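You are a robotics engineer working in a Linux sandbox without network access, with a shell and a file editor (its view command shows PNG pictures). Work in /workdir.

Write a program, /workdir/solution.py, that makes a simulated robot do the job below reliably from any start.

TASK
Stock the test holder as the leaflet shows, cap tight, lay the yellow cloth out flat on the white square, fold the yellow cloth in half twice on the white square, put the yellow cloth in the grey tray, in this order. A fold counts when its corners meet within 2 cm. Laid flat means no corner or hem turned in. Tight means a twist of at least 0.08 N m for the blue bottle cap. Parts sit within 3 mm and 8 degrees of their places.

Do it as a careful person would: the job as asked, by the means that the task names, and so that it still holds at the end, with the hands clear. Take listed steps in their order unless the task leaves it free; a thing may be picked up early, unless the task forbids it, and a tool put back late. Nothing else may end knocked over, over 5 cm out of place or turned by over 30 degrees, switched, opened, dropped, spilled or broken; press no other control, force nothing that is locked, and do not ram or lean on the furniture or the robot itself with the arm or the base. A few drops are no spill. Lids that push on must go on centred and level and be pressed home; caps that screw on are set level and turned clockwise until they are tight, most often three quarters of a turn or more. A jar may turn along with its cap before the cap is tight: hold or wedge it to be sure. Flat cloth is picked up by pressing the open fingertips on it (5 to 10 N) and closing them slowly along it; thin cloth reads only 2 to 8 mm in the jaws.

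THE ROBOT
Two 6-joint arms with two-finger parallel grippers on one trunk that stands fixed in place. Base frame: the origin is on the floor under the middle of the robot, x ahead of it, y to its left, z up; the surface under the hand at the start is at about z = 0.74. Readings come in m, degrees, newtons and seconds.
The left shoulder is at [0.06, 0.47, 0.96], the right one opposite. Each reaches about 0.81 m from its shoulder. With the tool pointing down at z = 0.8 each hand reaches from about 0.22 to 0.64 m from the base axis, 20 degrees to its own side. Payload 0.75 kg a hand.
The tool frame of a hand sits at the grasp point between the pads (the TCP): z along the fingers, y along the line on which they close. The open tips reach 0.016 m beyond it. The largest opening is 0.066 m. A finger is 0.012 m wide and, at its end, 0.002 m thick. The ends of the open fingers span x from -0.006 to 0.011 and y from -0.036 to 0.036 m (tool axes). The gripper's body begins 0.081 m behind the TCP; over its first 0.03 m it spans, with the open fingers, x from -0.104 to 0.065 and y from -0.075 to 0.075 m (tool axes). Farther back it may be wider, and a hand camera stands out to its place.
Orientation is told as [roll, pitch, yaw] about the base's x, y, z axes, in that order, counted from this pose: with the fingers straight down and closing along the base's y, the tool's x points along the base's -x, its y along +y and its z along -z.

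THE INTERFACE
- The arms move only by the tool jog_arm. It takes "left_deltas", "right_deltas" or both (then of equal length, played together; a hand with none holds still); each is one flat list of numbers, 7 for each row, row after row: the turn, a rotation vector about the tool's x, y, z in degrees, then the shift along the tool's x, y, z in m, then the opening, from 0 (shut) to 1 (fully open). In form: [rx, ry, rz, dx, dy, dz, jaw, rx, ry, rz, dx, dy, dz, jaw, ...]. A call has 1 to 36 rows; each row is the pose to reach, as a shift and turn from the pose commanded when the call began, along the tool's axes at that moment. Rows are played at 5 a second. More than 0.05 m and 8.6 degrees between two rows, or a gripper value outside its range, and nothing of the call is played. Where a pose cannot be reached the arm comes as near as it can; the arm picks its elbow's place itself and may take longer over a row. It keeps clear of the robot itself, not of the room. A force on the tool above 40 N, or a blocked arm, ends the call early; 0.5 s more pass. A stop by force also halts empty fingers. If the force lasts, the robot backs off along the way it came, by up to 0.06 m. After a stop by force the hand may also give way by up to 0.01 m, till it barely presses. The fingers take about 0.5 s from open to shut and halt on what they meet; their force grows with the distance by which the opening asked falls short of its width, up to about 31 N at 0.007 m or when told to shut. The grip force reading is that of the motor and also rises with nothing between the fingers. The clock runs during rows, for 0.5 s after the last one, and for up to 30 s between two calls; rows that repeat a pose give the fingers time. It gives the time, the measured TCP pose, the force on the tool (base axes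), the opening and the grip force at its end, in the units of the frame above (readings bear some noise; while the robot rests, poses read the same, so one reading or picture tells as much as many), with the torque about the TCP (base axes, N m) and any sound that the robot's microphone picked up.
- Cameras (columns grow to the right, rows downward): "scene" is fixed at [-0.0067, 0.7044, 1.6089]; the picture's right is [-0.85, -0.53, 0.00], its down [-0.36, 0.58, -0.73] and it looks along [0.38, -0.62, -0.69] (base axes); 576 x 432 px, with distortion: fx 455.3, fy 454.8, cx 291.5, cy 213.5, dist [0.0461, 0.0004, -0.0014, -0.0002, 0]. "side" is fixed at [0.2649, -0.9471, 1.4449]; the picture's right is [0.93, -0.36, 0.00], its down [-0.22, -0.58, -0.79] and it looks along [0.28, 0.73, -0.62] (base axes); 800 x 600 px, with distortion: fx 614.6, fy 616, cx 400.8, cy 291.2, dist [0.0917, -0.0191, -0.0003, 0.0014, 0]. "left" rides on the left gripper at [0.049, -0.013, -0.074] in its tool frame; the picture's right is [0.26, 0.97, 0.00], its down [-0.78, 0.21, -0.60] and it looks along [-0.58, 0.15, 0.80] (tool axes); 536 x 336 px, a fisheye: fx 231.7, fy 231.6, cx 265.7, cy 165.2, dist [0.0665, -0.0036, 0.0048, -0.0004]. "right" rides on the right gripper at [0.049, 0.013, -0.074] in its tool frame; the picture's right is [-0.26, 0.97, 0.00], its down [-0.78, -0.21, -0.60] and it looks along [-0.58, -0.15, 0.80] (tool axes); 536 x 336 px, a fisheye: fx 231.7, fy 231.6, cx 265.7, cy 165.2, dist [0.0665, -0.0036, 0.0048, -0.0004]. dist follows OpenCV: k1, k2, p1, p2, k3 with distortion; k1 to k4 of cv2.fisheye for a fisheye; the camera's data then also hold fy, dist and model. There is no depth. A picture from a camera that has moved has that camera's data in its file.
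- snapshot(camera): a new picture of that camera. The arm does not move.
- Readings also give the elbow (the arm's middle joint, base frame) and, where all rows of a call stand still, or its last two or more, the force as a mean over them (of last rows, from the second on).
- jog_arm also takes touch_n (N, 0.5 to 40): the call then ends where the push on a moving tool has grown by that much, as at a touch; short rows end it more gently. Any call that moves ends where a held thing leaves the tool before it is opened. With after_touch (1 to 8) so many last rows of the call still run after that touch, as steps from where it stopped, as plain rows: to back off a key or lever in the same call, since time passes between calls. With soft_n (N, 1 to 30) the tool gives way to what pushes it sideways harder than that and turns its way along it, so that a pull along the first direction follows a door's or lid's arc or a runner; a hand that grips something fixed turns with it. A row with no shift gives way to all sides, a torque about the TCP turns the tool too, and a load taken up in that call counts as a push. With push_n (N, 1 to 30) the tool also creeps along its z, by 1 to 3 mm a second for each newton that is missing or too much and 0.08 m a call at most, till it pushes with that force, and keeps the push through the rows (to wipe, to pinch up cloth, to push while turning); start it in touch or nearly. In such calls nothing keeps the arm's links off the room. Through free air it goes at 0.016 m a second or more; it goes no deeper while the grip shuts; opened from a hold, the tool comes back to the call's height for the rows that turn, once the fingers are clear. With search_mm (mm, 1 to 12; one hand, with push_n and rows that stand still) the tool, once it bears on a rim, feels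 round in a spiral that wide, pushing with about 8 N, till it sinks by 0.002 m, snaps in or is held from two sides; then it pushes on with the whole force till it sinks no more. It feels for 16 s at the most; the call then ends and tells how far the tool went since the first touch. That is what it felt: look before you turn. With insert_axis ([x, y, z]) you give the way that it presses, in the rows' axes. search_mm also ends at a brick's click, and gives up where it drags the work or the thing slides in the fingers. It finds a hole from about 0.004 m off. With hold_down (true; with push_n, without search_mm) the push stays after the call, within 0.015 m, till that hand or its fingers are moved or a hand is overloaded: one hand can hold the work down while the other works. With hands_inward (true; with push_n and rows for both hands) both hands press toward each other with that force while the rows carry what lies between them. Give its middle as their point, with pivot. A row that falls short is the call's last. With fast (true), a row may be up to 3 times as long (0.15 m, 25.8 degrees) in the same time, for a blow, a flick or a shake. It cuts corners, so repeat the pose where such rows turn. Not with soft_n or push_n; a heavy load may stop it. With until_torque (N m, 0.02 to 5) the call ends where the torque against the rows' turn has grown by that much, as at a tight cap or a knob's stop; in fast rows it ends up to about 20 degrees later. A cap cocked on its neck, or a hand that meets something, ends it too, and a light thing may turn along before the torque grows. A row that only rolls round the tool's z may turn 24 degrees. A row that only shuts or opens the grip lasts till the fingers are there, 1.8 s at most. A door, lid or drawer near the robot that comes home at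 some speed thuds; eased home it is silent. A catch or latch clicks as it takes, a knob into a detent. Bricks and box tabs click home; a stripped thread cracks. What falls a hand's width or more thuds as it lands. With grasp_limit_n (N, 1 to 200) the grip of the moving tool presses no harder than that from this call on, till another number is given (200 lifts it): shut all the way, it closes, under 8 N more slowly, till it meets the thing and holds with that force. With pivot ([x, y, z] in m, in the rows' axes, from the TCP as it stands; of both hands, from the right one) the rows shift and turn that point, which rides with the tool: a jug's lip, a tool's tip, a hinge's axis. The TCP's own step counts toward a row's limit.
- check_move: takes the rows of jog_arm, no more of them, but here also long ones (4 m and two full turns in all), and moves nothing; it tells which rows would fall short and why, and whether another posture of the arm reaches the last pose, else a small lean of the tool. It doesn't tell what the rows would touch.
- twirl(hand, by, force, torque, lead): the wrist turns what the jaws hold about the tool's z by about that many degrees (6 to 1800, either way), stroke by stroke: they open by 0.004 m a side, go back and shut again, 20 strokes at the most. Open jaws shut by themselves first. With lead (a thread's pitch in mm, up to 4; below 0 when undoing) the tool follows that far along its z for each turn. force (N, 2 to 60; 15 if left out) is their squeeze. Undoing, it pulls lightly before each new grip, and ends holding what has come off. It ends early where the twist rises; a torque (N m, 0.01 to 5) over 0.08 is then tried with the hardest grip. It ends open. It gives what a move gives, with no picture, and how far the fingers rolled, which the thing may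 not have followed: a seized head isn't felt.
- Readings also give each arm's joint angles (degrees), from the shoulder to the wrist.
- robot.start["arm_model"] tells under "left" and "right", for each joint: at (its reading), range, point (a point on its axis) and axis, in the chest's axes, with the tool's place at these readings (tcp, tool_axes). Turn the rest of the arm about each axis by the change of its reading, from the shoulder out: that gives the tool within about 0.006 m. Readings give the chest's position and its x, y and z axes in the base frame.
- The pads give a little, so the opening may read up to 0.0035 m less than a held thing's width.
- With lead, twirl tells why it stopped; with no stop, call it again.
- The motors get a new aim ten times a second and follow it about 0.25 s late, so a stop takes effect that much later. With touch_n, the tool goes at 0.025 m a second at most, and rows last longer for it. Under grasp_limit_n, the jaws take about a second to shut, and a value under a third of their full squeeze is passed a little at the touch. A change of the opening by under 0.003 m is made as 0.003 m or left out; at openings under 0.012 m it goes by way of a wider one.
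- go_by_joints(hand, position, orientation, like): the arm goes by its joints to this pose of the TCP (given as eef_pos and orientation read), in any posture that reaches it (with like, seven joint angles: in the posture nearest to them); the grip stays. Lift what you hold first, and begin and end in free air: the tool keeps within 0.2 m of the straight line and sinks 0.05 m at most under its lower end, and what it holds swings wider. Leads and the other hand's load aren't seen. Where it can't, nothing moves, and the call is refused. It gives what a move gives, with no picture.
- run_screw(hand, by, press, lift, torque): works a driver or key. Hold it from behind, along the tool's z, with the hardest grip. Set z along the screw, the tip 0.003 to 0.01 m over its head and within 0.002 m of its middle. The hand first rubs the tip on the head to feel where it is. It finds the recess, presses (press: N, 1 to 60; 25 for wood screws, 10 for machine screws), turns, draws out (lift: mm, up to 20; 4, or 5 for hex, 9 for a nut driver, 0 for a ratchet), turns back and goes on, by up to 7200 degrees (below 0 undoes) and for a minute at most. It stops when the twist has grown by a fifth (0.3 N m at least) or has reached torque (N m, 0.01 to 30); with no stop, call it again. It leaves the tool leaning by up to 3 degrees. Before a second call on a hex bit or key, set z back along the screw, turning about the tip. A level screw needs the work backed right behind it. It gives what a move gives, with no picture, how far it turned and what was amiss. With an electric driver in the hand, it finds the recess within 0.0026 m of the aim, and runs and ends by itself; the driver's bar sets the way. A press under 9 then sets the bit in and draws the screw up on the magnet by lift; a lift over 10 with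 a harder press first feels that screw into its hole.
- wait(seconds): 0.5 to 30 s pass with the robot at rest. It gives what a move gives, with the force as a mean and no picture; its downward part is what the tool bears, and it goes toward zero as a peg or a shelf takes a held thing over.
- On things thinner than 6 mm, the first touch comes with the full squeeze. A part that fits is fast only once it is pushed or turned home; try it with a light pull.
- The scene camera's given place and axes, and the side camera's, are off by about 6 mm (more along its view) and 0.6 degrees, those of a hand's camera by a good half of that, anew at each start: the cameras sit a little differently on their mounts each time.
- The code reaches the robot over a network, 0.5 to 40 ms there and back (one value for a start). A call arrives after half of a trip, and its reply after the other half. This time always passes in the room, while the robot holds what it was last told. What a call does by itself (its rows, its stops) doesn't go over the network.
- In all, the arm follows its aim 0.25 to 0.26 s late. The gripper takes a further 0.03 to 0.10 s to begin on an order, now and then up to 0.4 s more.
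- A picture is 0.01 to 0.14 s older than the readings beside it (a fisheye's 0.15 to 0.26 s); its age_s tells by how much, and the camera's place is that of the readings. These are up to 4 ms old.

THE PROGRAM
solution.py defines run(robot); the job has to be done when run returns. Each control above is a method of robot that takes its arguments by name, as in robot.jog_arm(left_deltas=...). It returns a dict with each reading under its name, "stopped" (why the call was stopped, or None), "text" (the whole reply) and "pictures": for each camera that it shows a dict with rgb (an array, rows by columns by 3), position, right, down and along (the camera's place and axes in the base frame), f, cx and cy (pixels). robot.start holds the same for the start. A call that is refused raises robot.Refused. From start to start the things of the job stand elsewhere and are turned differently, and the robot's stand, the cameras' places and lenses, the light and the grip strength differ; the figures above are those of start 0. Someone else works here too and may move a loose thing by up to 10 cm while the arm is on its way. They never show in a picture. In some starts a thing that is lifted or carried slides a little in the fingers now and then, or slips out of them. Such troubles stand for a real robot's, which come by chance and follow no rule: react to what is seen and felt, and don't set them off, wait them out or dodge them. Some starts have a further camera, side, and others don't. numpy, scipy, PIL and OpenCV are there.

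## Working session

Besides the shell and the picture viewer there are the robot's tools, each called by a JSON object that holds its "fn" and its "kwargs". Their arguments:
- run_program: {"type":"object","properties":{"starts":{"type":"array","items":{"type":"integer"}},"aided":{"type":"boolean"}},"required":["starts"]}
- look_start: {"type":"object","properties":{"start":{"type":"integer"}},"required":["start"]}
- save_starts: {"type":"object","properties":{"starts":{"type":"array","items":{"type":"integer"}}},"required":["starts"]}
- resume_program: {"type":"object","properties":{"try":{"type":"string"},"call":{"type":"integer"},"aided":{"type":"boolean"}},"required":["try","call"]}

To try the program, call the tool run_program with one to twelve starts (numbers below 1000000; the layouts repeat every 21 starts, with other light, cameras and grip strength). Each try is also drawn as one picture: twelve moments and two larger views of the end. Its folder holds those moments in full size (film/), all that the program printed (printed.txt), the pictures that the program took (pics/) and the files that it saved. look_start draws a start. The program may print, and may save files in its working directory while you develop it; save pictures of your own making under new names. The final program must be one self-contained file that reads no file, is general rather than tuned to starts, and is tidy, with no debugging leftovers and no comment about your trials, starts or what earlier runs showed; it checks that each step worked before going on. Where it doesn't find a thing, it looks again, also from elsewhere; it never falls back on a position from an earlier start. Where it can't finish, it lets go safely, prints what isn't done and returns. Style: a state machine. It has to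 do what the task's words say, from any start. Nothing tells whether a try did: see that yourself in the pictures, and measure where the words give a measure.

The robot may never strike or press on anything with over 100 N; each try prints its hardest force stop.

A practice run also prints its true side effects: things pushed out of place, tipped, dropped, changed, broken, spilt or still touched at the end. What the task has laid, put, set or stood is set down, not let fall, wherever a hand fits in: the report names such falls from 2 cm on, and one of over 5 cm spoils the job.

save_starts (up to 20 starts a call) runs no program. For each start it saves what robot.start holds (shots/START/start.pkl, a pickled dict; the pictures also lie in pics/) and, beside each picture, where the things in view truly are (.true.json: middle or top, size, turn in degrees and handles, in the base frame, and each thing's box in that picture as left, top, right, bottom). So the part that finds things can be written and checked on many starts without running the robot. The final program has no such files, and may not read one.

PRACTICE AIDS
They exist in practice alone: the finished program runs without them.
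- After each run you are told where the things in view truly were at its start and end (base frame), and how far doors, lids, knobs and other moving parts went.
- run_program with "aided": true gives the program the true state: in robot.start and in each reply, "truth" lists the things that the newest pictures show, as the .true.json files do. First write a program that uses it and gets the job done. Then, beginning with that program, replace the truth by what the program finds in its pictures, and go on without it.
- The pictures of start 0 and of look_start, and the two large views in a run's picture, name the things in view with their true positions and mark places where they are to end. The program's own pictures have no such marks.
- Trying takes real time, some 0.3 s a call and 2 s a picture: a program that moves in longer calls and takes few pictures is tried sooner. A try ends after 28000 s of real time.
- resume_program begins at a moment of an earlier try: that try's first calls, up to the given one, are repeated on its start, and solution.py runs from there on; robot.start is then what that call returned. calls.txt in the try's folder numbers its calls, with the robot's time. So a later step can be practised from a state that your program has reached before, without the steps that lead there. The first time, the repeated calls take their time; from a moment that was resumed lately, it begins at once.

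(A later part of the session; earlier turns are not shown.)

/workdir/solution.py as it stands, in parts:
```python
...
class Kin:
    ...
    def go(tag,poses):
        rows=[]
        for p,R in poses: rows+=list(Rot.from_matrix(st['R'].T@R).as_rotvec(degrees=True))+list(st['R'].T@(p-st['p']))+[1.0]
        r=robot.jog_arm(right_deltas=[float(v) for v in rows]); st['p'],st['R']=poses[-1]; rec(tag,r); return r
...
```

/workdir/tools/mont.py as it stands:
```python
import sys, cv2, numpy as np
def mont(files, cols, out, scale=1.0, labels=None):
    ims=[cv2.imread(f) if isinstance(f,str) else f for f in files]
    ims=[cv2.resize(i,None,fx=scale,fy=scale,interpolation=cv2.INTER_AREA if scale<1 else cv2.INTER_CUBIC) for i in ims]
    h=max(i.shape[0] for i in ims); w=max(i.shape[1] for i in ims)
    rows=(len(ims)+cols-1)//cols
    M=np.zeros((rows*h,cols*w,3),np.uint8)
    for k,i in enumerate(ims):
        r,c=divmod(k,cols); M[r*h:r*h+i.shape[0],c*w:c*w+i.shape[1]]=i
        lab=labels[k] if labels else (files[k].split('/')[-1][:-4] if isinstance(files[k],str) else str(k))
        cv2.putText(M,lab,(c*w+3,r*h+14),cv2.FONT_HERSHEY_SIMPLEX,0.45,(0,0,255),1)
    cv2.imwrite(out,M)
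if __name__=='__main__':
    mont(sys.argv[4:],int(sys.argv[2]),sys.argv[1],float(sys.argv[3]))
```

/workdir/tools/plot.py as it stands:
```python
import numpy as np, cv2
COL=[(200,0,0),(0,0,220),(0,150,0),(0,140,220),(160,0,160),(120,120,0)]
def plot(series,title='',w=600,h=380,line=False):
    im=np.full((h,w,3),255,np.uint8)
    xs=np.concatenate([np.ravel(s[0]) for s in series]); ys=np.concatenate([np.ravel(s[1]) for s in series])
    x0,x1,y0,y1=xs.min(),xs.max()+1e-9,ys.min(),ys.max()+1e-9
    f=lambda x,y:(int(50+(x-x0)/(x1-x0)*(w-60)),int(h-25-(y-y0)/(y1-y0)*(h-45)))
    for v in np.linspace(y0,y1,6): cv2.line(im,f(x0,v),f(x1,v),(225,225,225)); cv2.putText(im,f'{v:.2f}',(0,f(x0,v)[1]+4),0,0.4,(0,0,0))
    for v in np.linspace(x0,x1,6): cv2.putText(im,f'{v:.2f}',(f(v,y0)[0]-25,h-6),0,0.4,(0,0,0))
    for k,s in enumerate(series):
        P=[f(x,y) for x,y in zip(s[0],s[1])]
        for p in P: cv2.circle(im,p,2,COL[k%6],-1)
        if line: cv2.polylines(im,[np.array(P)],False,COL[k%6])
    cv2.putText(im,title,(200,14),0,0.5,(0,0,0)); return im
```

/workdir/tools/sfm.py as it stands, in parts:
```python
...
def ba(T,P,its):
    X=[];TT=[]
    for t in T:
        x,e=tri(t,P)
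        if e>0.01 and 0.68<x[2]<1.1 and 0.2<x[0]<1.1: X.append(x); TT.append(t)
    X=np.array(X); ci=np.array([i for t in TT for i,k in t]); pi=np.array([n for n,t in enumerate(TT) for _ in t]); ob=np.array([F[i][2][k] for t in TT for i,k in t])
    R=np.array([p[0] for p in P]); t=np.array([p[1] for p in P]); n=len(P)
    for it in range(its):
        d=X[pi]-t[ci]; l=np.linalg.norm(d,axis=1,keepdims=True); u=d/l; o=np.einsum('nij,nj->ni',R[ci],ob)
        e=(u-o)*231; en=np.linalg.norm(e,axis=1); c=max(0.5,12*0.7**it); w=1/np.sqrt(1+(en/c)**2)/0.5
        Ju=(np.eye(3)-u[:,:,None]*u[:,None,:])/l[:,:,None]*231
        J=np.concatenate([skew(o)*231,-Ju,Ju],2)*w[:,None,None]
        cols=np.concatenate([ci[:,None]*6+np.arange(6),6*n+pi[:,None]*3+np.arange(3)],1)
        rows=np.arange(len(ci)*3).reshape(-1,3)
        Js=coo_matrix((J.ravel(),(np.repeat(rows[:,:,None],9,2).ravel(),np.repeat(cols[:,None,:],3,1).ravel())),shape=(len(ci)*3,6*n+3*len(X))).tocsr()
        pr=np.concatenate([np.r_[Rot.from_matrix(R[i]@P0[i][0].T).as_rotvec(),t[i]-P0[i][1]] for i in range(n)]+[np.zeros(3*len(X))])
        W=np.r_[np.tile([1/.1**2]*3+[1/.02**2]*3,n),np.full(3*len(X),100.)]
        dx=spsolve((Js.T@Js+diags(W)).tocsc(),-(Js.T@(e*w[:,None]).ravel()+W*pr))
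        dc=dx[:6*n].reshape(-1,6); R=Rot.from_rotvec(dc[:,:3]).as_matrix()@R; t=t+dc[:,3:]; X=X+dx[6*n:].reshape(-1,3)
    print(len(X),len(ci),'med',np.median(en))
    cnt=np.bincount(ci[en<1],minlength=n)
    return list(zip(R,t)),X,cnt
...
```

View /workdir/view/a.png

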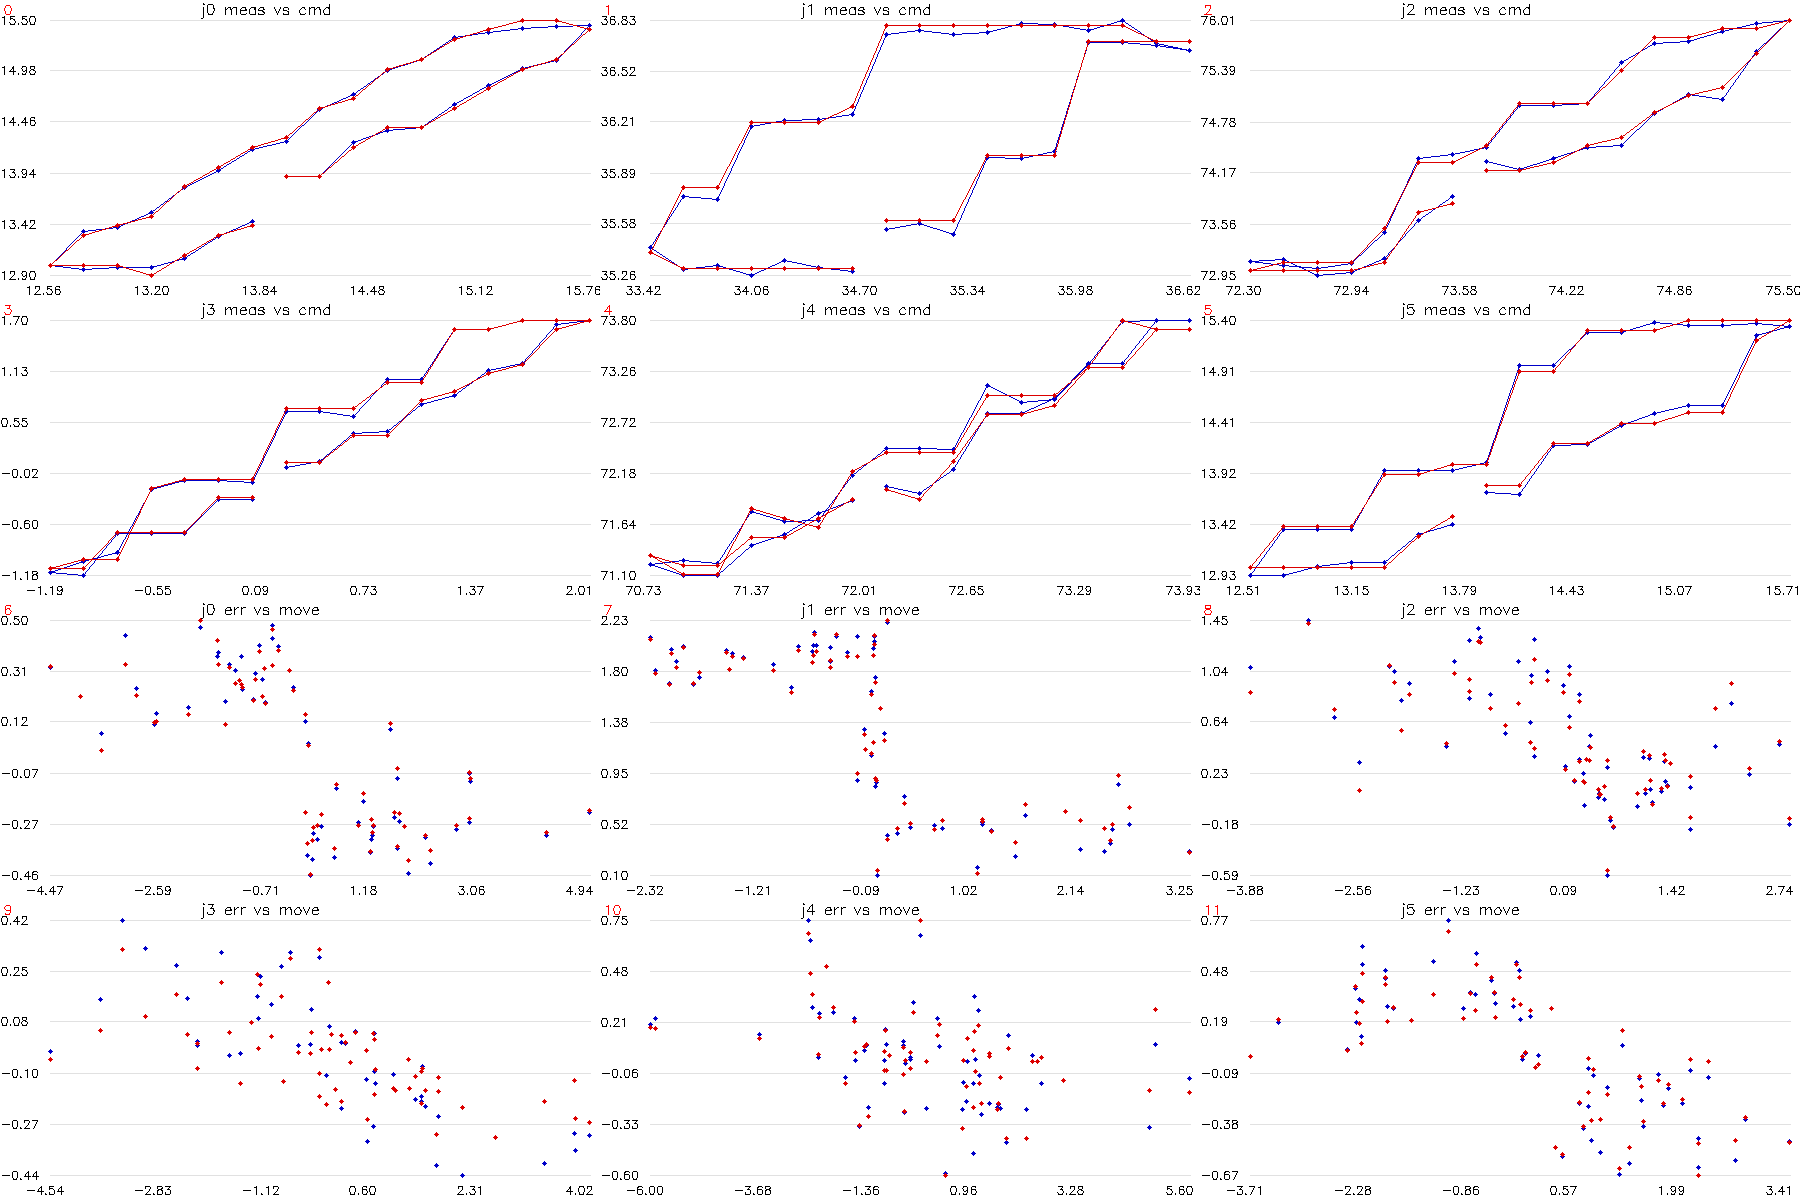

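```bash
cd /workdir; mkdir -p src
cat > src/a_geometry.py <<'E'
import itertools
import time

import cv2
import numpy as np
from scipy import ndimage, optimize, sparse

cv2.setNumThreads(1)

HANDS = ("left", "right")
UP = np.array([0.0, 0.0, 1.0])
TOOL_DOWN = np.diag([-1.0, 1.0, -1.0])


class Failed(Exception):
    """A step that did not work out."""


# ---------------------------------------------------------------- geometry

def norm(v):
    return np.linalg.norm(v, axis=-1)


def unit(v):
    v = np.asarray(v, float)
    return v / (norm(v)[..., None] + 1e-12)


def skew(v):
    x, y, z = np.moveaxis(np.asarray(v, float), -1, 0)
    o = np.zeros_like(x)
    return np.stack([np.stack([o, -z, y], -1), np.stack([z, o, -x], -1), np.stack([-y, x, o], -1)], -2)


def rotation(vector):
    return cv2.Rodrigues(np.asarray(vector, float).reshape(3, 1))[0]


def turn_of(R):
    """The rotation vector of a rotation matrix."""
    v = np.array([R[2, 1] - R[1, 2], R[0, 2] - R[2, 0], R[1, 0] - R[0, 1]]) / 2
    s, c = norm(v), (np.trace(R) - 1) / 2
    if c < -0.99:
        return cv2.Rodrigues(R)[0].ravel()
    return v * (np.arctan2(s, c) / s if s > 1e-12 else 1.0)


def about(axis, degrees):
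    return rotation(np.eye(3)["xyz".index(axis)] * np.radians(degrees))


def nearest_rotation(M):
    u, _, vt = np.linalg.svd(M)
    return u @ vt


def tool_axes(heading, lean=0.0, roll=0.0):
    """Fingers down, leaning out by `lean` toward `heading`, rolled about themselves (degrees)."""
    return about("z", heading) @ about("y", -lean) @ about("z", roll) @ TOOL_DOWN


def from_angles(angles):
    return about("z", angles[2]) @ about("y", angles[1]) @ about("x", angles[0]) @ TOOL_DOWN


def to_angles(R):
    M = R @ TOOL_DOWN
    return np.degrees([np.arctan2(M[2, 1], M[2, 2]), -np.arcsin(np.clip(M[2, 0], -1, 1)), np.arctan2(M[1, 0], M[0, 0])])


def heading_of(v):
    return float(np.degrees(np.arctan2(v[1], v[0])))


def toward(heading):
    return np.array([np.cos(np.radians(heading)), np.sin(np.radians(heading)), 0.0])


def wrap(degrees):
    return (degrees + 180) % 360 - 180


def angle_between(a, b):
    return float(np.degrees(np.arccos(np.clip(unit(a) @ unit(b), -1, 1))))


def at_height(xy, z):
    xy = np.asarray(xy, float)[..., :2]
    return np.concatenate([xy, np.broadcast_to(z, xy.shape[:-1])[..., None]], -1)


def sample(image, uv):
    """Bilinear values of an image at pixel positions of any shape."""
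    flat = np.nan_to_num(np.asarray(uv, np.float32).reshape(-1, 2), nan=-9.0)
    count = len(flat)
    grid = np.resize(flat, (count // 1000 + 1, 1000, 2)) if count else np.zeros((1, 1, 2), np.float32)
    values = cv2.remap(image, grid, None, cv2.INTER_LINEAR, borderMode=cv2.BORDER_CONSTANT, borderValue=0)
    return values.reshape((-1,) + image.shape[2:])[:count].reshape(np.shape(uv)[:-1] + image.shape[2:])


class Lens:
    """Maps between directions in a camera's own axes and its pixels."""

    def __init__(self, picture):
        self.focal = np.array([picture["f"], picture.get("fy", picture["f"])])
        self.centre = np.array([picture["cx"], picture["cy"]])
        self.k = np.r_[picture.get("dist", []), np.zeros(5)][:5]
        self.fisheye = picture.get("model") == "fisheye"

    def distort(self, xy):
        k, (x, y) = self.k, np.moveaxis(xy, -1, 0)
        r2 = np.minimum(x * x + y * y, 2.0)
        s = 1 + r2 * (k[0] + r2 * (k[1] + r2 * k[4]))
        return np.stack([x * s + 2 * k[2] * x * y + k[3] * (r2 + 2 * x * x),
                         y * s + k[2] * (r2 + 2 * y * y) + 2 * k[3] * x * y], -1)

    def spread(self, angle):
        k, a2 = self.k, np.minimum(angle * angle, 2.5)
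        return angle * (1 + a2 * (k[0] + a2 * (k[1] + a2 * (k[2] + a2 * k[3]))))

    def pixels(self, X):
        if self.fisheye:
            r = np.hypot(X[..., 0], X[..., 1]) + 1e-12
            xy = X[..., :2] * (self.spread(np.arctan2(r, X[..., 2])) / r)[..., None]
        else:
            xy = self.distort(X[..., :2] / np.maximum(X[..., 2:], 1e-3))
        return xy * self.focal + self.centre

    def directions(self, uv):
        xy = (np.asarray(uv, float) - self.centre) / self.focal
        if self.fisheye:
            r, angles = norm(xy) + 1e-12, np.linspace(0, 1.6, 800)
            angle = np.interp(r, self.spread(angles), angles)
            return np.concatenate([xy * (np.sin(angle) / r)[..., None], np.cos(angle)[..., None]], -1)
        ideal = xy.copy()
        for _ in range(8):
            ideal += xy - self.distort(ideal)
        return unit(at_height(ideal, 1.0))

E
cat > src/b_arm.py <<'E'

# ---------------------------------------------------------------- arms

class Chain:
    """The kinematics of one arm, as its motors tell them."""

    USED = [0, 1, 3, 4, 5, 6]
    MASSES = np.array([0.79, 0.32, 0.41, 0.12, 0.6])

    def __init__(self, model, chest, chest_axes):
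        self.zero = np.radians(np.array(model["at"])[self.USED])
        self.limits = np.radians(np.array(model["range"])[self.USED])
        self.points = np.array(model["point"])[self.USED] @ chest_axes + chest
        self.axes = unit(np.array(model["axis"])[self.USED] @ chest_axes)
        self.tcp = np.array(model["tcp"]) @ chest_axes + chest
        self.tool = nearest_rotation((np.array(model["tool_axes"]) @ chest_axes).T)
        self.shoulder = self.points[1]

    def frames(self, q):
        R, t, axes, points = np.eye(3), np.zeros(3), np.empty((6, 3)), np.empty((6, 3))
        for j in range(6):
            axes[j], points[j] = R @ self.axes[j], R @ self.points[j] + t
            R = R @ rotation(self.axes[j] * (q[j] - self.zero[j]))
            t = points[j] - R @ self.points[j]
        return R @ self.tcp + t, R @ self.tool, axes, points

    def pose(self, q):
        return self.frames(q)[:2]

    def jacobian(self, q, point=None):
        p, _, axes, points = self.frames(q)
        return np.vstack([np.cross(axes, (p if point is None else point) - points).T, axes.T])

    def posture(self, p, R):
        """Joint angles with the elbow up and the wrist bent down that come near a pose."""
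        wrist = p - R[:, 2] * norm(self.tcp - self.points[4])
        span = wrist - self.shoulder
        upper, fore = self.points[2] - self.shoulder, self.points[4] - self.points[2]
        a, b, c = norm(upper), norm(fore), norm(span)
        if not abs(a - b) + 0.1 < c < a + b - 0.002:
            return None
        out = unit(at_height(upper + fore, 0.0))
        slope = lambda v: np.arctan2(v[2], v @ out)
        upper_slope = np.arcsin(span[2] / c) + np.arccos((a * a + c * c - b * b) / (2 * a * c))
        fore_slope = np.arcsin(span[2] / c) - np.arccos((b * b + c * c - a * a) / (2 * b * c))
        q = self.zero.copy()
        q[0] += np.radians(wrap(heading_of(span) - heading_of(out))) * np.sign(self.axes[0, 2])
        q[1] += slope(upper) - upper_slope
        q[2] += slope(fore) - fore_slope - (slope(upper) - upper_slope)
        q[3:] = 0.0
        _, straight, axes, _ = self.frames(q)
        forward, across = straight[:, 2], axes[4]
        bend = np.cross(forward, R[:, 2])
        q[4] = np.arctan2(norm(bend), forward @ R[:, 2])
        q[3] = np.arctan2(np.cross(across, bend) @ axes[3], across @ bend)
        _, unrolled, axes, _ = self.frames(q)
        q[5] = np.arctan2(np.cross(unrolled[:, 0], R[:, 0]) @ axes[5], unrolled[:, 0] @ R[:, 0])
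        return q

    def weight_torque(self, q):
        _, R, axes, points = self.frames(q)
        middles = np.vstack([(points[1:5] + points[2:6]) / 2, points[5] + R @ [-0.015, 0.0, 0.01]])
        return np.array([axes[j] @ np.cross(middles[j - 1:] - points[j], -9.81 * UP).T @ self.MASSES[j - 1:]
                         for j in (1, 2)])


class Arm:
    """One arm. Poses are true poses: the calibrated joint offsets, sag and friction are allowed for."""

    STEP, STEP_DEGREES = 0.04, 7.0
    MAX_OPENING = 0.066

    def __init__(self, robot, hand):
        start = robot.start
        self.robot, self.hand = robot, hand
        self.chain = Chain(start["arm_model"][hand], np.array(start["chest position"]), np.array(start["chest axes"]))
        self.offsets = np.zeros(6)
        self.drift = np.zeros(6)
        self.jaw = 1.0
        self.command = None
        self.read(start)

    def read(self, reply):
        self.reply = reply
        self.q = np.radians(np.array(reply[self.hand + "_joint angles"])[Chain.USED])
        self.read_pose = np.array(reply[self.hand + "_eef_pos"]), from_angles(reply[self.hand + "_orientation"])
        self.opening = reply[self.hand + "_opening"]
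        self.force = np.array(reply.get(self.hand + "_mean force", reply[self.hand + "_wrist_force"]))
        p, R = self.chain.pose(self.q)
        weights = np.array([1, 1, 1, 0.15, 0.15, 0.15])
        J = self.chain.jacobian(self.q) * weights[:, None]
        miss = np.r_[self.read_pose[0] - p, turn_of(self.read_pose[1] @ R.T)] * weights
        self.q = self.q + np.linalg.solve(J.T @ J + 0.15 ** 2 * np.eye(6), J.T @ miss)

    @property
    def pose(self):
        return self.chain.pose(self.q + self.offsets)

    def joints_for(self, p, R, margin=3.0):
        """Motor angles for a true pose, or None where it is out of reach."""
        q = self.chain.posture(np.asarray(p, float), R)
        if q is None:
            return None
        q = q - self.offsets
        room = np.minimum(q - self.chain.limits[:, 0], self.chain.limits[:, 1] - q)
        bent = q[4] > np.radians(10) and abs(q[3]) < np.radians(120) and q[2] > np.radians(14)
        return q if bent and room.min() > np.radians(margin) else None

    def heading_to(self, point):
        return heading_of(np.asarray(point)[:2] - self.chain.shoulder[:2])

    def distance_to(self, point):
        return float(norm(np.asarray(point)[:2] - self.chain.shoulder[:2]))

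    def lag(self, q, direction):
        """How far the joints rest from their command after moving in a direction (-1 to 1 for each)."""
        shoulder, elbow = self.chain.weight_torque(q)
        sag = np.array([0.0, 0.171 * shoulder, 0.163 * elbow, 0.0, 0.03, 0.0])
        friction = np.array([0.26, 0.101 * abs(shoulder), 0.40, 0.10, 0.08, 0.32])
        return np.radians(sag - friction * direction) + self.drift

    def commands_for(self, path):
        """Joint commands that lead along a path of motor angles."""
        commands, before = [], self.q
        direction = np.zeros(6)
        if self.command is not None:
            middle = self.lag(self.q, 0)
            direction = np.clip((self.q - self.command - middle) / (self.lag(self.q, 1) - middle), -1, 1)
        for q in path:
            direction = np.clip(direction + (q - before) / np.radians(0.06), -1, 1)
            commands.append(q - self.lag(q, direction))
            before = q
        return commands

    def swing(self, p, R):
        """Go by the joints, through free air."""
        q = self.joints_for(p, R)
        if q is None:
            raise Failed(f"the {self.hand} hand cannot reach {np.round(p, 3)}")
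        self.set_command(q - self.lag(q, np.sign(q - self.q)))

    def set_command(self, command):
        p, R = self.chain.pose(command)
        like = np.insert(np.degrees(command), 2, 0.0)
        try:
            reply = self.robot.go_by_joints(hand=self.hand, position=p.tolist(), orientation=to_angles(R).tolist(),
                                            like=like.tolist())
        except self.robot.Refused as refusal:
            raise Failed(f"the {self.hand} arm finds no way ({refusal})")
        self.read(reply)
        self.command = None if reply["stopped"] else command

    def rows_for(self, commands, jaws):
        p0, R0 = self.chain.pose(self.command)
        rows = []
        for command, jaw in zip(commands, jaws):
            p, R = self.chain.pose(command)
            rows += [*np.degrees(turn_of(R0.T @ R)), *(R0.T @ (p - p0)), jaw]
        return [float(v) for v in rows]

    def fill_in(self, commands):
        """Add commands between those that lie farther apart than a row may go."""
        filled, before = [], self.command
        for command in commands:
            (p0, R0), (p1, R1) = self.chain.pose(before), self.chain.pose(command)
            count = int(np.ceil(max(norm(p1 - p0) / 0.047, np.degrees(norm(turn_of(R0.T @ R1))) / 8.2, 1e-6)))
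            filled += [before + (command - before) * (k + 1) / count for k in range(count)]
            before = command
        return filled

    def take_stock(self):
        """Make the commanded pose known again after a call that left it open."""
        if self.command is None:
            self.set_command(self.q - self.lag(self.q, 0))
        if self.command is None:
            raise Failed(f"the {self.hand} arm is blocked")

    def play(self, commands, jaw=None, **options):
        self.take_stock()
        commands = self.fill_in(commands)
        goal = self.jaw if jaw is None else jaw
        jaws = np.linspace(self.jaw, goal, len(commands) + 1)[1:]
        for k in range(0, len(commands), 36):
            rows = self.rows_for(commands[k:k + 36], jaws[k:k + 36])
            self.read(self.robot.jog_arm(**{self.hand + "_deltas": rows}, **options))
            self.command, self.jaw = commands[k:k + 36][-1], float(jaws[k:k + 36][-1])
            if self.reply["stopped"] or "push_n" in options:
                self.command = None
                return not self.reply["stopped"]
        return True

    def path_through(self, poses, step=None, start=None):
        """Motor angles along straight lines through true poses, or None where one is out of reach."""
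        path, (p0, R0) = [], start or self.pose
        for p1, R1 in poses:
            turn = turn_of(R1 @ R0.T)
            count = int(np.ceil(max(norm(p1 - p0) / (step or self.STEP), np.degrees(norm(turn)) / self.STEP_DEGREES, 1e-6)))
            for s in np.arange(1, count + 1) / count:
                path.append(self.joints_for(p0 + (p1 - p0) * s, rotation(turn * s) @ R0, margin=0.5))
            p0, R0 = p1, R1
        if any(q is None for q in path) or np.abs(np.diff([path[0]] + path, axis=0)).max() > 0.6:
            return None
        return path

    def move(self, poses, step=None, jaw=None, rest=0, **options):
        """Go along straight lines through true poses; tells whether nothing stopped the arm."""
        self.take_stock()
        path = self.path_through(poses, step)
        if path is None:
            raise Failed(f"the {self.hand} hand has no straight way to {np.round(poses[-1][0], 3)}")
        commands = self.commands_for(path)
        return self.play(commands + commands[-1:] * rest, jaw, **options)

    def grip(self, opening, rows=1, **options):
        """Set the fingers to an opening in metres, evenly over some rows."""
        rest = [0.0] * 6
        jaws = np.linspace(self.jaw, np.clip(opening / self.MAX_OPENING, 0, 1), rows + 1)[1:]
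        self.read(self.robot.jog_arm(**{self.hand + "_deltas": [v for jaw in jaws for v in rest + [float(jaw)]]}, **options))
        self.jaw = float(jaws[-1])
        if self.reply["stopped"] or "push_n" in options:
            self.command = None

    def pause(self, seconds=0.5):
        self.read(self.robot.wait(seconds=seconds))

E
cat > tools/build.py <<'E'
import sys,glob
parts=sorted(glob.glob('/workdir/src/[a-y]_*.py'))
txt=''.join(open(p).read() for p in parts)
open('/workdir/lib.py','w').write(txt)
if len(sys.argv)>1:
    txt+='\n'+''.join(open(a).read() for a in sys.argv[1:])
    compile(txt,'solution.py','exec')
    open('/workdir/solution.py','w').write(txt)
E
python3 tools/build.py; python3 - <<'E'
from lib import *
import pickle,types
np.set_printoptions(precision=3,suppress=True,linewidth=170)
L=pickle.load(open('runs/004_start0/log.pkl','rb')); s=L[0][2]
rb=types.SimpleNamespace(start=s)
A={h:Arm(rb,h) for h in HANDS}
e=[];t=time.time()
for h,c,r,q in L[1:]:
    a=A[h]; a.read(r); p,R=a.pose; qq=a.chain.posture(p,R); p2,R2=a.chain.pose(qq)
    pc=q['pictures'][h]; Rc=nearest_rotation(np.stack([pc['right'],pc['down'],pc['along']],1))
    e.append(np.r_[norm(p2-p)*1e3,np.degrees(norm(turn_of(R2@R.T))),(p-a.read_pose[0])*1e3,R.T@(pc['position']-p)*1e3,np.degrees(turn_of(R.T@Rc))])
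print(time.time()-t)
e=np.array(e); print(e[:45].mean(0),e[:45].std(0),e[45:].mean(0),e[45:].std(0),sep='\n')
print(A['left'].chain.weight_torque(A['left'].q))
E
```

```text
0.08458709716796875
[  0.096   0.027  -0.012   0.018  -0.012  48.741  13.074 -73.472 -25.706 -33.364 100.795]
[0.043 0.022 0.059 0.033 0.03  0.297 0.19  0.161 0.027 0.031 0.024]
[  0.071   0.032  -0.052   0.036  -0.008  48.523 -12.841 -73.419 -31.164 -23.96   72.439]
[0.021 0.026 0.042 0.042 0.028 0.199 0.32  0.119 0.026 0.028 0.024]
[8.727 3.709]
```

```bash
cd /workdir; cat > src/c_views.py <<'E'

# ---------------------------------------------------------------- cameras and their calibration

def picture_axes(picture):
    return nearest_rotation(np.stack([picture["right"], picture["down"], picture["along"]], 1))


class Estimate:
    """Named groups of unknowns with one joint covariance."""

    def __init__(self):
        self.x, self.cov, self.slots = np.zeros(0), np.zeros((0, 0)), {}

    def add(self, name, values, sigmas):
        if name not in self.slots:
            self.slots[name] = np.arange(len(values)) + len(self.x)
            self.x, self.cov = np.r_[self.x, values], np.pad(self.cov, (0, len(values)))
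        slot = self.slots[name]
        self.x[slot], self.cov[slot], self.cov[:, slot] = values, 0.0, 0.0
        self.cov[slot, slot] = np.square(sigmas)

    def __getitem__(self, name):
        return self.x[self.slots[name]]

    def __contains__(self, name):
        return name in self.slots


class View:
    """A picture, and where its camera truly stood according to the estimate."""

    def __init__(self, name, picture, estimate, arm=None, mount=None):
        self.name, self.estimate, self.arm, self.mount = name, estimate, arm, mount
        self.rgb = np.ascontiguousarray(picture["rgb"])
        self.lens = Lens(picture)
        self.told = picture_axes(picture), np.array(picture["position"], float)
        self.slip = np.zeros(6)
        if arm:
            self.opening = arm.opening
            R = self.told[0] @ mount[0].T
            q = arm.chain.posture(self.told[1] - R @ mount[1], R)
            self.q = (q + arm.q) / 2 if q is not None and np.abs(q - arm.q).max() < 0.006 else arm.q.copy()
        self.locate()

    def locate(self):
        """Work out the camera's pose and how it depends on the estimate (turn first, then shift)."""
        estimate = self.estimate
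        own = estimate[self.name + " camera"]
        self.gain = np.zeros((6, len(estimate.x)))
        self.play = np.diag(np.square([2e-4] * 3 + [1e-4] * 3))
        if self.arm:
            q = self.q + estimate[self.name + " joints"]
            p, axes = self.arm.chain.pose(q)
            R, t = axes @ rotation(own[:3]) @ self.mount[0], p + axes @ (self.mount[1] + own[3:])
            J = self.arm.chain.jacobian(q, t)[[3, 4, 5, 0, 1, 2]]
            self.gain[:, estimate.slots[self.name + " joints"]] = J
            self.play += J @ J.T * np.radians(0.04) ** 2
        else:
            axes = np.eye(3)
            R, t = rotation(own[:3]) @ self.told[0], self.told[1] + own[3:]
        self.gain[:, estimate.slots[self.name + " camera"]] = np.kron(np.eye(2), axes)
        self.R, self.t = rotation(self.slip[:3]) @ R, t + self.slip[3:]
        if self.arm:
            axes = self.R @ (rotation(own[:3]) @ self.mount[0]).T
            self.tool = self.t - axes @ (self.mount[1] + own[3:]), axes

    def pixels(self, X):
        return self.lens.pixels((np.asarray(X) - self.t) @ self.R)

    def rays(self, uv):
        return self.lens.directions(uv) @ self.R.T

    def on_plane(self, uv, z):
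        d = self.rays(uv)
        return self.t + d * ((z - self.t[2]) / np.minimum(d[..., 2], -0.02))[..., None]


def spot_features(view, mask):
    points, descriptors = cv2.SIFT_create(1200, contrastThreshold=0.012).detectAndCompute(
        cv2.cvtColor(view.rgb, cv2.COLOR_RGB2GRAY), mask.astype(np.uint8))
    if len(points) < 3:
        return np.tile(UP, (3, 1)), np.zeros((3, 128), np.float32)
    uv = np.array([point.pt for point in points]) - 0.25
    return view.lens.directions(uv), np.sqrt(descriptors / descriptors.sum(1, keepdims=True))


def pair_features(first, second):
    """Mutually nearest descriptors of two pictures, and how clearly each pair stands out."""
    likeness = first[1] @ second[1].T
    rows, best = np.arange(len(likeness)), likeness.argmax(1)
    mutual = likeness.argmax(0)[best] == rows
    top = likeness[rows, best]
    likeness[rows, best] = -1
    ratio = np.sqrt(np.maximum(1 - top, 0) / np.maximum(1 - likeness.max(1), 1e-6))
    keep = mutual & (ratio < 0.9)
    return rows[keep], best[keep], ratio[keep]


def chain_features(views, features, pairs, slack, clearness):
    """Join the pairs that agree with the cameras' poses into tracks: (track, view, direction) for each sighting."""
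    first = np.cumsum([0] + [len(f[0]) for f in features])
    links = [np.zeros((0, 2), int)]
    for (i, j), (a, b, ratio) in pairs.items():
        ray_a, ray_b = features[i][0][a], features[j][0][b]
        plane = unit(np.cross(views[j].t - views[i].t, ray_a @ views[i].R.T))
        good = (ratio < clearness) & (np.abs(np.sum(plane * (ray_b @ views[j].R.T), 1)) < slack)
        good &= (ray_a[:, 2] > 0.3) & (ray_b[:, 2] > 0.3)
        if slack > 0.02 and good.sum() >= 10:
            _, agree = cv2.findEssentialMat(ray_a[good, :2] / ray_a[good, 2:], ray_b[good, :2] / ray_b[good, 2:],
                                            np.eye(3), cv2.RANSAC, 0.99, 0.004, 300)
            good[good] = False if agree is None else agree[:, 0] > 0
        if good.sum() >= (10 if slack > 0.02 else 4):
            links.append(np.stack([first[i] + a[good], first[j] + b[good]], 1))
    links = np.vstack(links)
    graph = sparse.coo_matrix((np.ones(len(links)), links.T), shape=(first[-1],) * 2)
    track = sparse.csgraph.connected_components(graph, directed=False)[1]
    view = np.repeat(np.arange(len(views)), np.diff(first))
    seen = np.zeros((track.max() + 1, len(views)), int)
    np.add.at(seen, (track, view), 1)
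    keep = ((seen.max(1) == 1) & (seen.sum(1) >= 2))[track]
    return np.unique(track[keep], return_inverse=True)[1], view[keep], np.vstack([f[0] for f in features])[keep]


def adjust_bundle(estimate, prior, views, track, seen_by, directions, tolerance):
    """Fit the estimate to tracks of features. Returns how many sightings agree in each view."""
    def sightings():
        R, t = np.array([v.R for v in views]), np.array([v.t for v in views])
        return np.einsum("nij,nj->ni", R[seen_by], directions), t[seen_by]

    def per_track(values):
        total = np.zeros((track.max() + 1,) + values.shape[1:])
        np.add.at(total, track, values)
        return total

    if len(track) < 50:
        return np.zeros(len(views), int)
    rays, origins = sightings()
    across = np.eye(3) - rays[:, :, None] * rays[:, None, :]
    A = per_track(across) + 1e-9 * np.eye(3)
    points = np.linalg.solve(A, per_track(across @ origins[:, :, None]))[..., 0]
    usable = (np.linalg.eigvalsh(A)[:, 0] > 0.01) & (np.abs(points - [0.65, 0.0, 0.88]) < [0.45, 1.1, 0.22]).all(1)
    keep = usable[track]
    if keep.sum() < 50:
        return np.zeros(len(views), int)
    track, seen_by, directions = np.unique(track[keep], return_inverse=True)[1], seen_by[keep], directions[keep]
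    points, count, n = points[usable], len(views), len(estimate.x)
    focal, information = views[0].lens.focal[0], np.linalg.inv(prior[1])
    for step in range(16):
        rays, origins = sightings()
        distance = norm(points[track] - origins)[:, None]
        u = (points[track] - origins) / distance
        miss = (u - rays) * focal
        weight = 1 / (1 + (norm(miss) / max(0.5, tolerance * 0.7 ** step)) ** 2) / 0.45 ** 2
        by_point = (np.eye(3) - u[:, :, None] * u[:, None, :]) / distance[:, :, None] * focal
        by_pose = np.concatenate([skew(rays) * focal, -by_point], 2)
        point_t, pose_t = (J.transpose(0, 2, 1) * weight[:, None, None] for J in (by_point, by_pose))
        V = np.linalg.inv(per_track(point_t @ by_point) + 100 * np.eye(3))
        pull = per_track(point_t @ miss[:, :, None])
        W = np.zeros((len(points), count, 6, 3))
        W[track, seen_by] = pose_t @ by_point
        W = W.reshape(len(points), 6 * count, 3)
        WV = (W @ V).transpose(1, 0, 2).reshape(6 * count, -1)
        S, g = -WV @ W.transpose(1, 0, 2).reshape(6 * count, -1).T, -WV @ pull.ravel()
        P, b = np.zeros((n + 6 * count,) * 2), np.zeros(n + 6 * count)
        P[:n, :n], b[:n] = information, information @ (estimate.x - prior[0])
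        for k, view in enumerate(views):
            mine, block, own = seen_by == k, slice(6 * k, 6 * k + 6), slice(n + 6 * k, n + 6 * k + 6)
            S[block, block] += (pose_t[mine] @ by_pose[mine]).sum(0)
            g[block] += (pose_t[mine] @ miss[mine, :, None]).sum(0)[:, 0]
            P[own, own] = np.linalg.inv(view.play)
            b[own] = P[own, own] @ view.slip
        M = np.hstack([np.vstack([v.gain for v in views]), np.eye(6 * count)])
        covariance = np.linalg.inv(M.T @ S @ M + P)
        change = -covariance @ (M.T @ g + b)
        points = points - (V @ (pull + W.transpose(0, 2, 1) @ (M @ change)[:, None]))[..., 0]
        estimate.x, estimate.cov = estimate.x + change[:n], covariance[:n, :n]
        for k, view in enumerate(views):
            view.slip = view.slip + change[n + 6 * k:n + 6 * k + 6]
            view.locate()
    return np.bincount(seen_by[norm(miss) < 1.0], minlength=count)


def calibrate(estimate, views, masks):
    """Find the joint offsets and camera mounts from what the hand cameras' pictures have in common."""
    prior = estimate.x.copy(), estimate.cov.copy()
    features = [spot_features(view, mask) for view, mask in zip(views, masks)]
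    pairs = {(i, j): pair_features(features[i], features[j])
             for i, j in itertools.combinations(range(len(views)), 2) if norm(views[i].t - views[j].t) < 0.5}
    for slack, clearness, tolerance in ((0.2, 0.8, 20.0), (0.012, 0.85, 3.0), (0.005, 0.9, 1.0)):
        agreeing = adjust_bundle(estimate, prior, views, *chain_features(views, features, pairs, slack, clearness), tolerance)
    return agreeing

E
cat > tools/dev.py <<'E'
import sys,pickle,types; sys.path.insert(0,'/workdir'); sys.path.insert(0,'/workdir/tools')
from lib import *
from mont import mont
np.set_printoptions(precision=2,suppress=True,linewidth=190)
def base(s):
    rb=types.SimpleNamespace(start=s); A={h:Arm(rb,h) for h in HANDS}; E=Estimate(); M={}
    for h in HANDS:
        E.add(h+' joints',np.zeros(6),np.radians([.7,.7,.7,3,3,3])); E.add(h+' camera',np.zeros(6),[.005]*3+[.003]*3)
        p,R=A[h].pose; pc=s['pictures'][h]; M[h]=(R.T@picture_axes(pc),R.T@(pc['position']-p))
    return A,E,M
E
python3 tools/build.py; cat > /tmp/t.py <<'E'
import sys; sys.path.insert(0,'/workdir/tools')
from dev import *
for run in ['004_start0','004_start4']:
  L=pickle.load(open(f'runs/{run}/log.pkl','rb')); s=L[0][2]
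  masks={}
  for h in HANDS:
    st=np.array([q['pictures'][h]['rgb'].max(2) for hh,c,r,q in L[1:] if hh==h]); masks[h]=1-cv2.dilate((np.percentile(st,85,axis=0)<75).astype(np.uint8),np.ones((7,7),np.uint8))
  def go(idx):
    A,E,M=base(s); V=[]
    for i in idx:
        h,c,r,q=L[1+i]; A[h].read(r); V.append(View(h,q['pictures'][h],E,A[h],M[h]))
    t=time.time(); c=calibrate(E,V,[masks[v.name] for v in V]); 
    return A,E,V,c,time.time()-t
  A,E0,V0,c,t=go([i for i in range(70) if i%3!=2]); print(run,t,np.degrees(E0['right joints']),np.degrees(E0['left joints']),E0['right camera'][3:]*1e3,E0['left camera'][3:]*1e3, np.array([v.slip for v in V0]).std(0)*1e3)
  rng=np.random.default_rng(0)
  for k in range(4):
    A,E,V,c,t=go(list(rng.choice(45,10,False))+list(45+rng.choice(25,9,False)))
    o=[]
    for h,pts in (('right',[(0.55,-0.45,0.8),(0.5,-0.15,0.78)]),('left',[(0.5,0.1,0.76)])):
        for p in pts:
            q=A[h].joints_for(p,tool_axes(A[h].heading_to(p))); a=A[h].chain.pose(q+E[h+' joints']); b=A[h].chain.pose(q+E0[h+' joints'])
            J=A[h].chain.jacobian(q)[:3]; sl=E.slots[h+' joints']; sg=np.sqrt(np.diag(J@E.cov[np.ix_(sl,sl)]@J.T))*1e3
            o.append(f"{(a[0]-b[0])*1e3} {np.degrees(norm(turn_of(a[1]@b[1].T))):.2f} sg{sg}")
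    print(round(t,1),c.min(),int(np.median(c)),*o)
E
OMP_NUM_THREADS=1 python3 /tmp/t.py
```

```text
004_start0 14.744628190994263 [-0.82 -0.38  0.12  3.34  0.78  2.72] [ 0.7   0.38 -0.73 -3.44  3.98 -3.14] [-3.24 -1.16  0.81] [-4.14  2.83  3.23] [0.44 0.55 0.6  0.17 0.16 0.23]
2.6 57 126 [0.38 2.4  2.01] 0.22 sg[0.59 0.79 1.24] [-1.17  2.42  2.21] 0.22 sg[0.63 0.79 1.38] [0.73 0.75 1.29] 0.21 sg[0.54 0.64 1.33]
3.0 53 119 [-0.04  0.1   0.7 ] 0.04 sg[0.54 0.66 0.99] [-0.05  0.1   0.78] 0.04 sg[0.49 0.68 1.1 ] [-0.11  0.36 -0.49] 0.07 sg[0.51 0.73 1.18]
2.7 30 94 [ 0.09 -1.67 -0.02] 0.23 sg[0.5  0.68 1.05] [ 1.14 -1.46 -0.02] 0.23 sg[0.51 0.69 1.18] [ 0.67  1.38 -1.71] 0.32 sg[0.46 0.54 1.09]
2.6 21 108 [1.07 1.14 0.1 ] 0.13 sg[0.52 0.74 1.04] [0.06 1.54 0.07] 0.13 sg[0.47 0.78 1.16] [ 0.91  1.15 -0.1 ] 0.18 sg[0.51 0.73 1.08]
004_start4 16.860011339187622 [ 0.32  0.26  0.32 -1.86  0.41 -0.49] [-0.6   0.21  0.07  2.46 -0.29  2.07] [-2.23  0.16 -0.79] [ 4.39  1.81 -6.19] [0.34 0.47 0.43 0.1  0.12 0.17]
2.7 35 133 [-0.85 -0.09  0.89] 0.10 sg[0.61 0.49 0.92] [-0.41 -0.37  1.05] 0.10 sg[0.5  0.54 1.03] [-0.67 -0.62  1.64] 0.12 sg[0.5  0.52 1.  ]
3.0 30 119 [-0.04 -0.17  0.6 ] 0.07 sg[0.43 0.54 0.82] [ 0.14 -0.13  0.68] 0.07 sg[0.48 0.5  0.92] [-0.41 -0.26  1.27] 0.11 sg[0.48 0.57 1.02]
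2.7 43 152 [0.67 0.41 1.59] 0.22 sg[0.65 0.6  1.07] [0.27 0.72 1.74] 0.22 sg[0.58 0.62 1.19] [ 0.19 -0.38  3.25] 0.15 sg[0.56 0.55 1.19]
3.1 46 118 [ 0.01 -0.5   0.68] 0.21 sg[0.57 0.67 0.98] [ 0.47 -0.34  0.8 ] 0.21 sg[0.55 0.68 1.09] [0.09 0.24 0.72] 0.06 sg[0.53 0.69 1.21]
```

```bash
cd /workdir; cat > /tmp/t.py <<'E'
import sys; sys.path.insert(0,'/workdir/tools')
from dev import *
L=pickle.load(open(f'runs/004_start0/log.pkl','rb')); s=L[0][2]
masks={}
for h in HANDS:
    st=np.array([q['pictures'][h]['rgb'].max(2) for hh,c,r,q in L[1:] if hh==h]); masks[h]=1-cv2.dilate((np.percentile(st,85,axis=0)<75).astype(np.uint8),np.ones((9,9),np.uint8))
A,E,M=base(s)
S={'right':[(0.42,-0.50,1.02,0,0,0),(0.54,-0.44,0.91,5,0,50),(0.60,-0.42,0.98,5,10,-40),(0.42,-0.30,0.94,-20,25,0),(0.56,-0.26,0.93,25,0,-70),(0.40,-0.33,0.96,65,25,-20),
 (0.34,-0.22,1.03,40,0,-20),(0.56,-0.18,1.0,30,10,10),(0.54,-0.10,0.95,35,15,140),(0.45,-0.02,0.92,50,15,-50)],
 'left':[(0.40,0.38,1.03,-15,0,0),(0.52,0.30,0.92,-20,0,-60),(0.58,0.22,1.0,-25,10,30),(0.40,0.24,0.95,10,25,0),(0.36,0.16,1.03,-45,0,20),(0.42,0.26,0.95,-75,25,20),(0.53,0.10,0.96,-35,15,-140),(0.46,0.03,0.94,-48,15,45),(0.52,0.08,1.0,-40,15,0)]}
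gx,gy=np.meshgrid(np.arange(0.25,0.80,0.004),np.arange(-0.65,0.55,0.004),indexing='ij'); G=np.stack([gx,gy,0*gx+0.76],-1)
ims=[]
for h in HANDS:
    cov=np.zeros(gx.shape); lens=Lens(s['pictures'][h])
    for x,y,z,a,b,c in S[h]:
        p=np.array([x,y,z]); R=tool_axes(a,b,c); q=A[h].joints_for(p,R); print(h,None if q is None else np.degrees(q).round())
        X=(G-(p+R@M[h][1]))@(R@M[h][0]); cov+=(sample(masks[h].astype(np.float32),lens.pixels(X))>.5)*(norm(X)<0.45)
    ims.append(cv2.applyColorMap(np.clip(cov*36,0,255).astype(np.uint8)[::-1,::-1],cv2.COLORMAP_JET))
mont(ims,2,'view/a.png',2.5)
E
python3 /tmp/t.py
```

```text
left [15. -1. 97. -0. 84. -0.]
left [ 20.  29.  74.  -0.  76. -60.]
left [26. 43. 36. -0. 91. 31.]
left [ 44.   4. 110. -25.  53.  67.]
left [46. 14. 77. -0. 89. 21.]
left [ 21.   5. 109.  25.  54. -47.]
left [  39.   43.   45.   -1.   77. -136.]
left [48. 42. 51.  0. 73. 45.]
left [40. 47. 29. -0. 89.  0.]
right [-5.  1. 97.  0. 83. -5.]
right [  4.  28.  79.   0.  73. -51.]
right [ 5. 32. 60. -0. 79. 40.]
right [ 35.   3. 114. -26.  52.  70.]
right [23. 41. 52.  0. 87. 68.]
right [ 12.  -4. 118.  25.  53. -46.]
right [42.  3. 92.  0. 85. 22.]
right [ 30.  43.  35.  -0.  92. -10.]
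right [  38.   45.   42.   -1.   78. -137.]
right [49. 42. 54.  0. 69. 49.]
```

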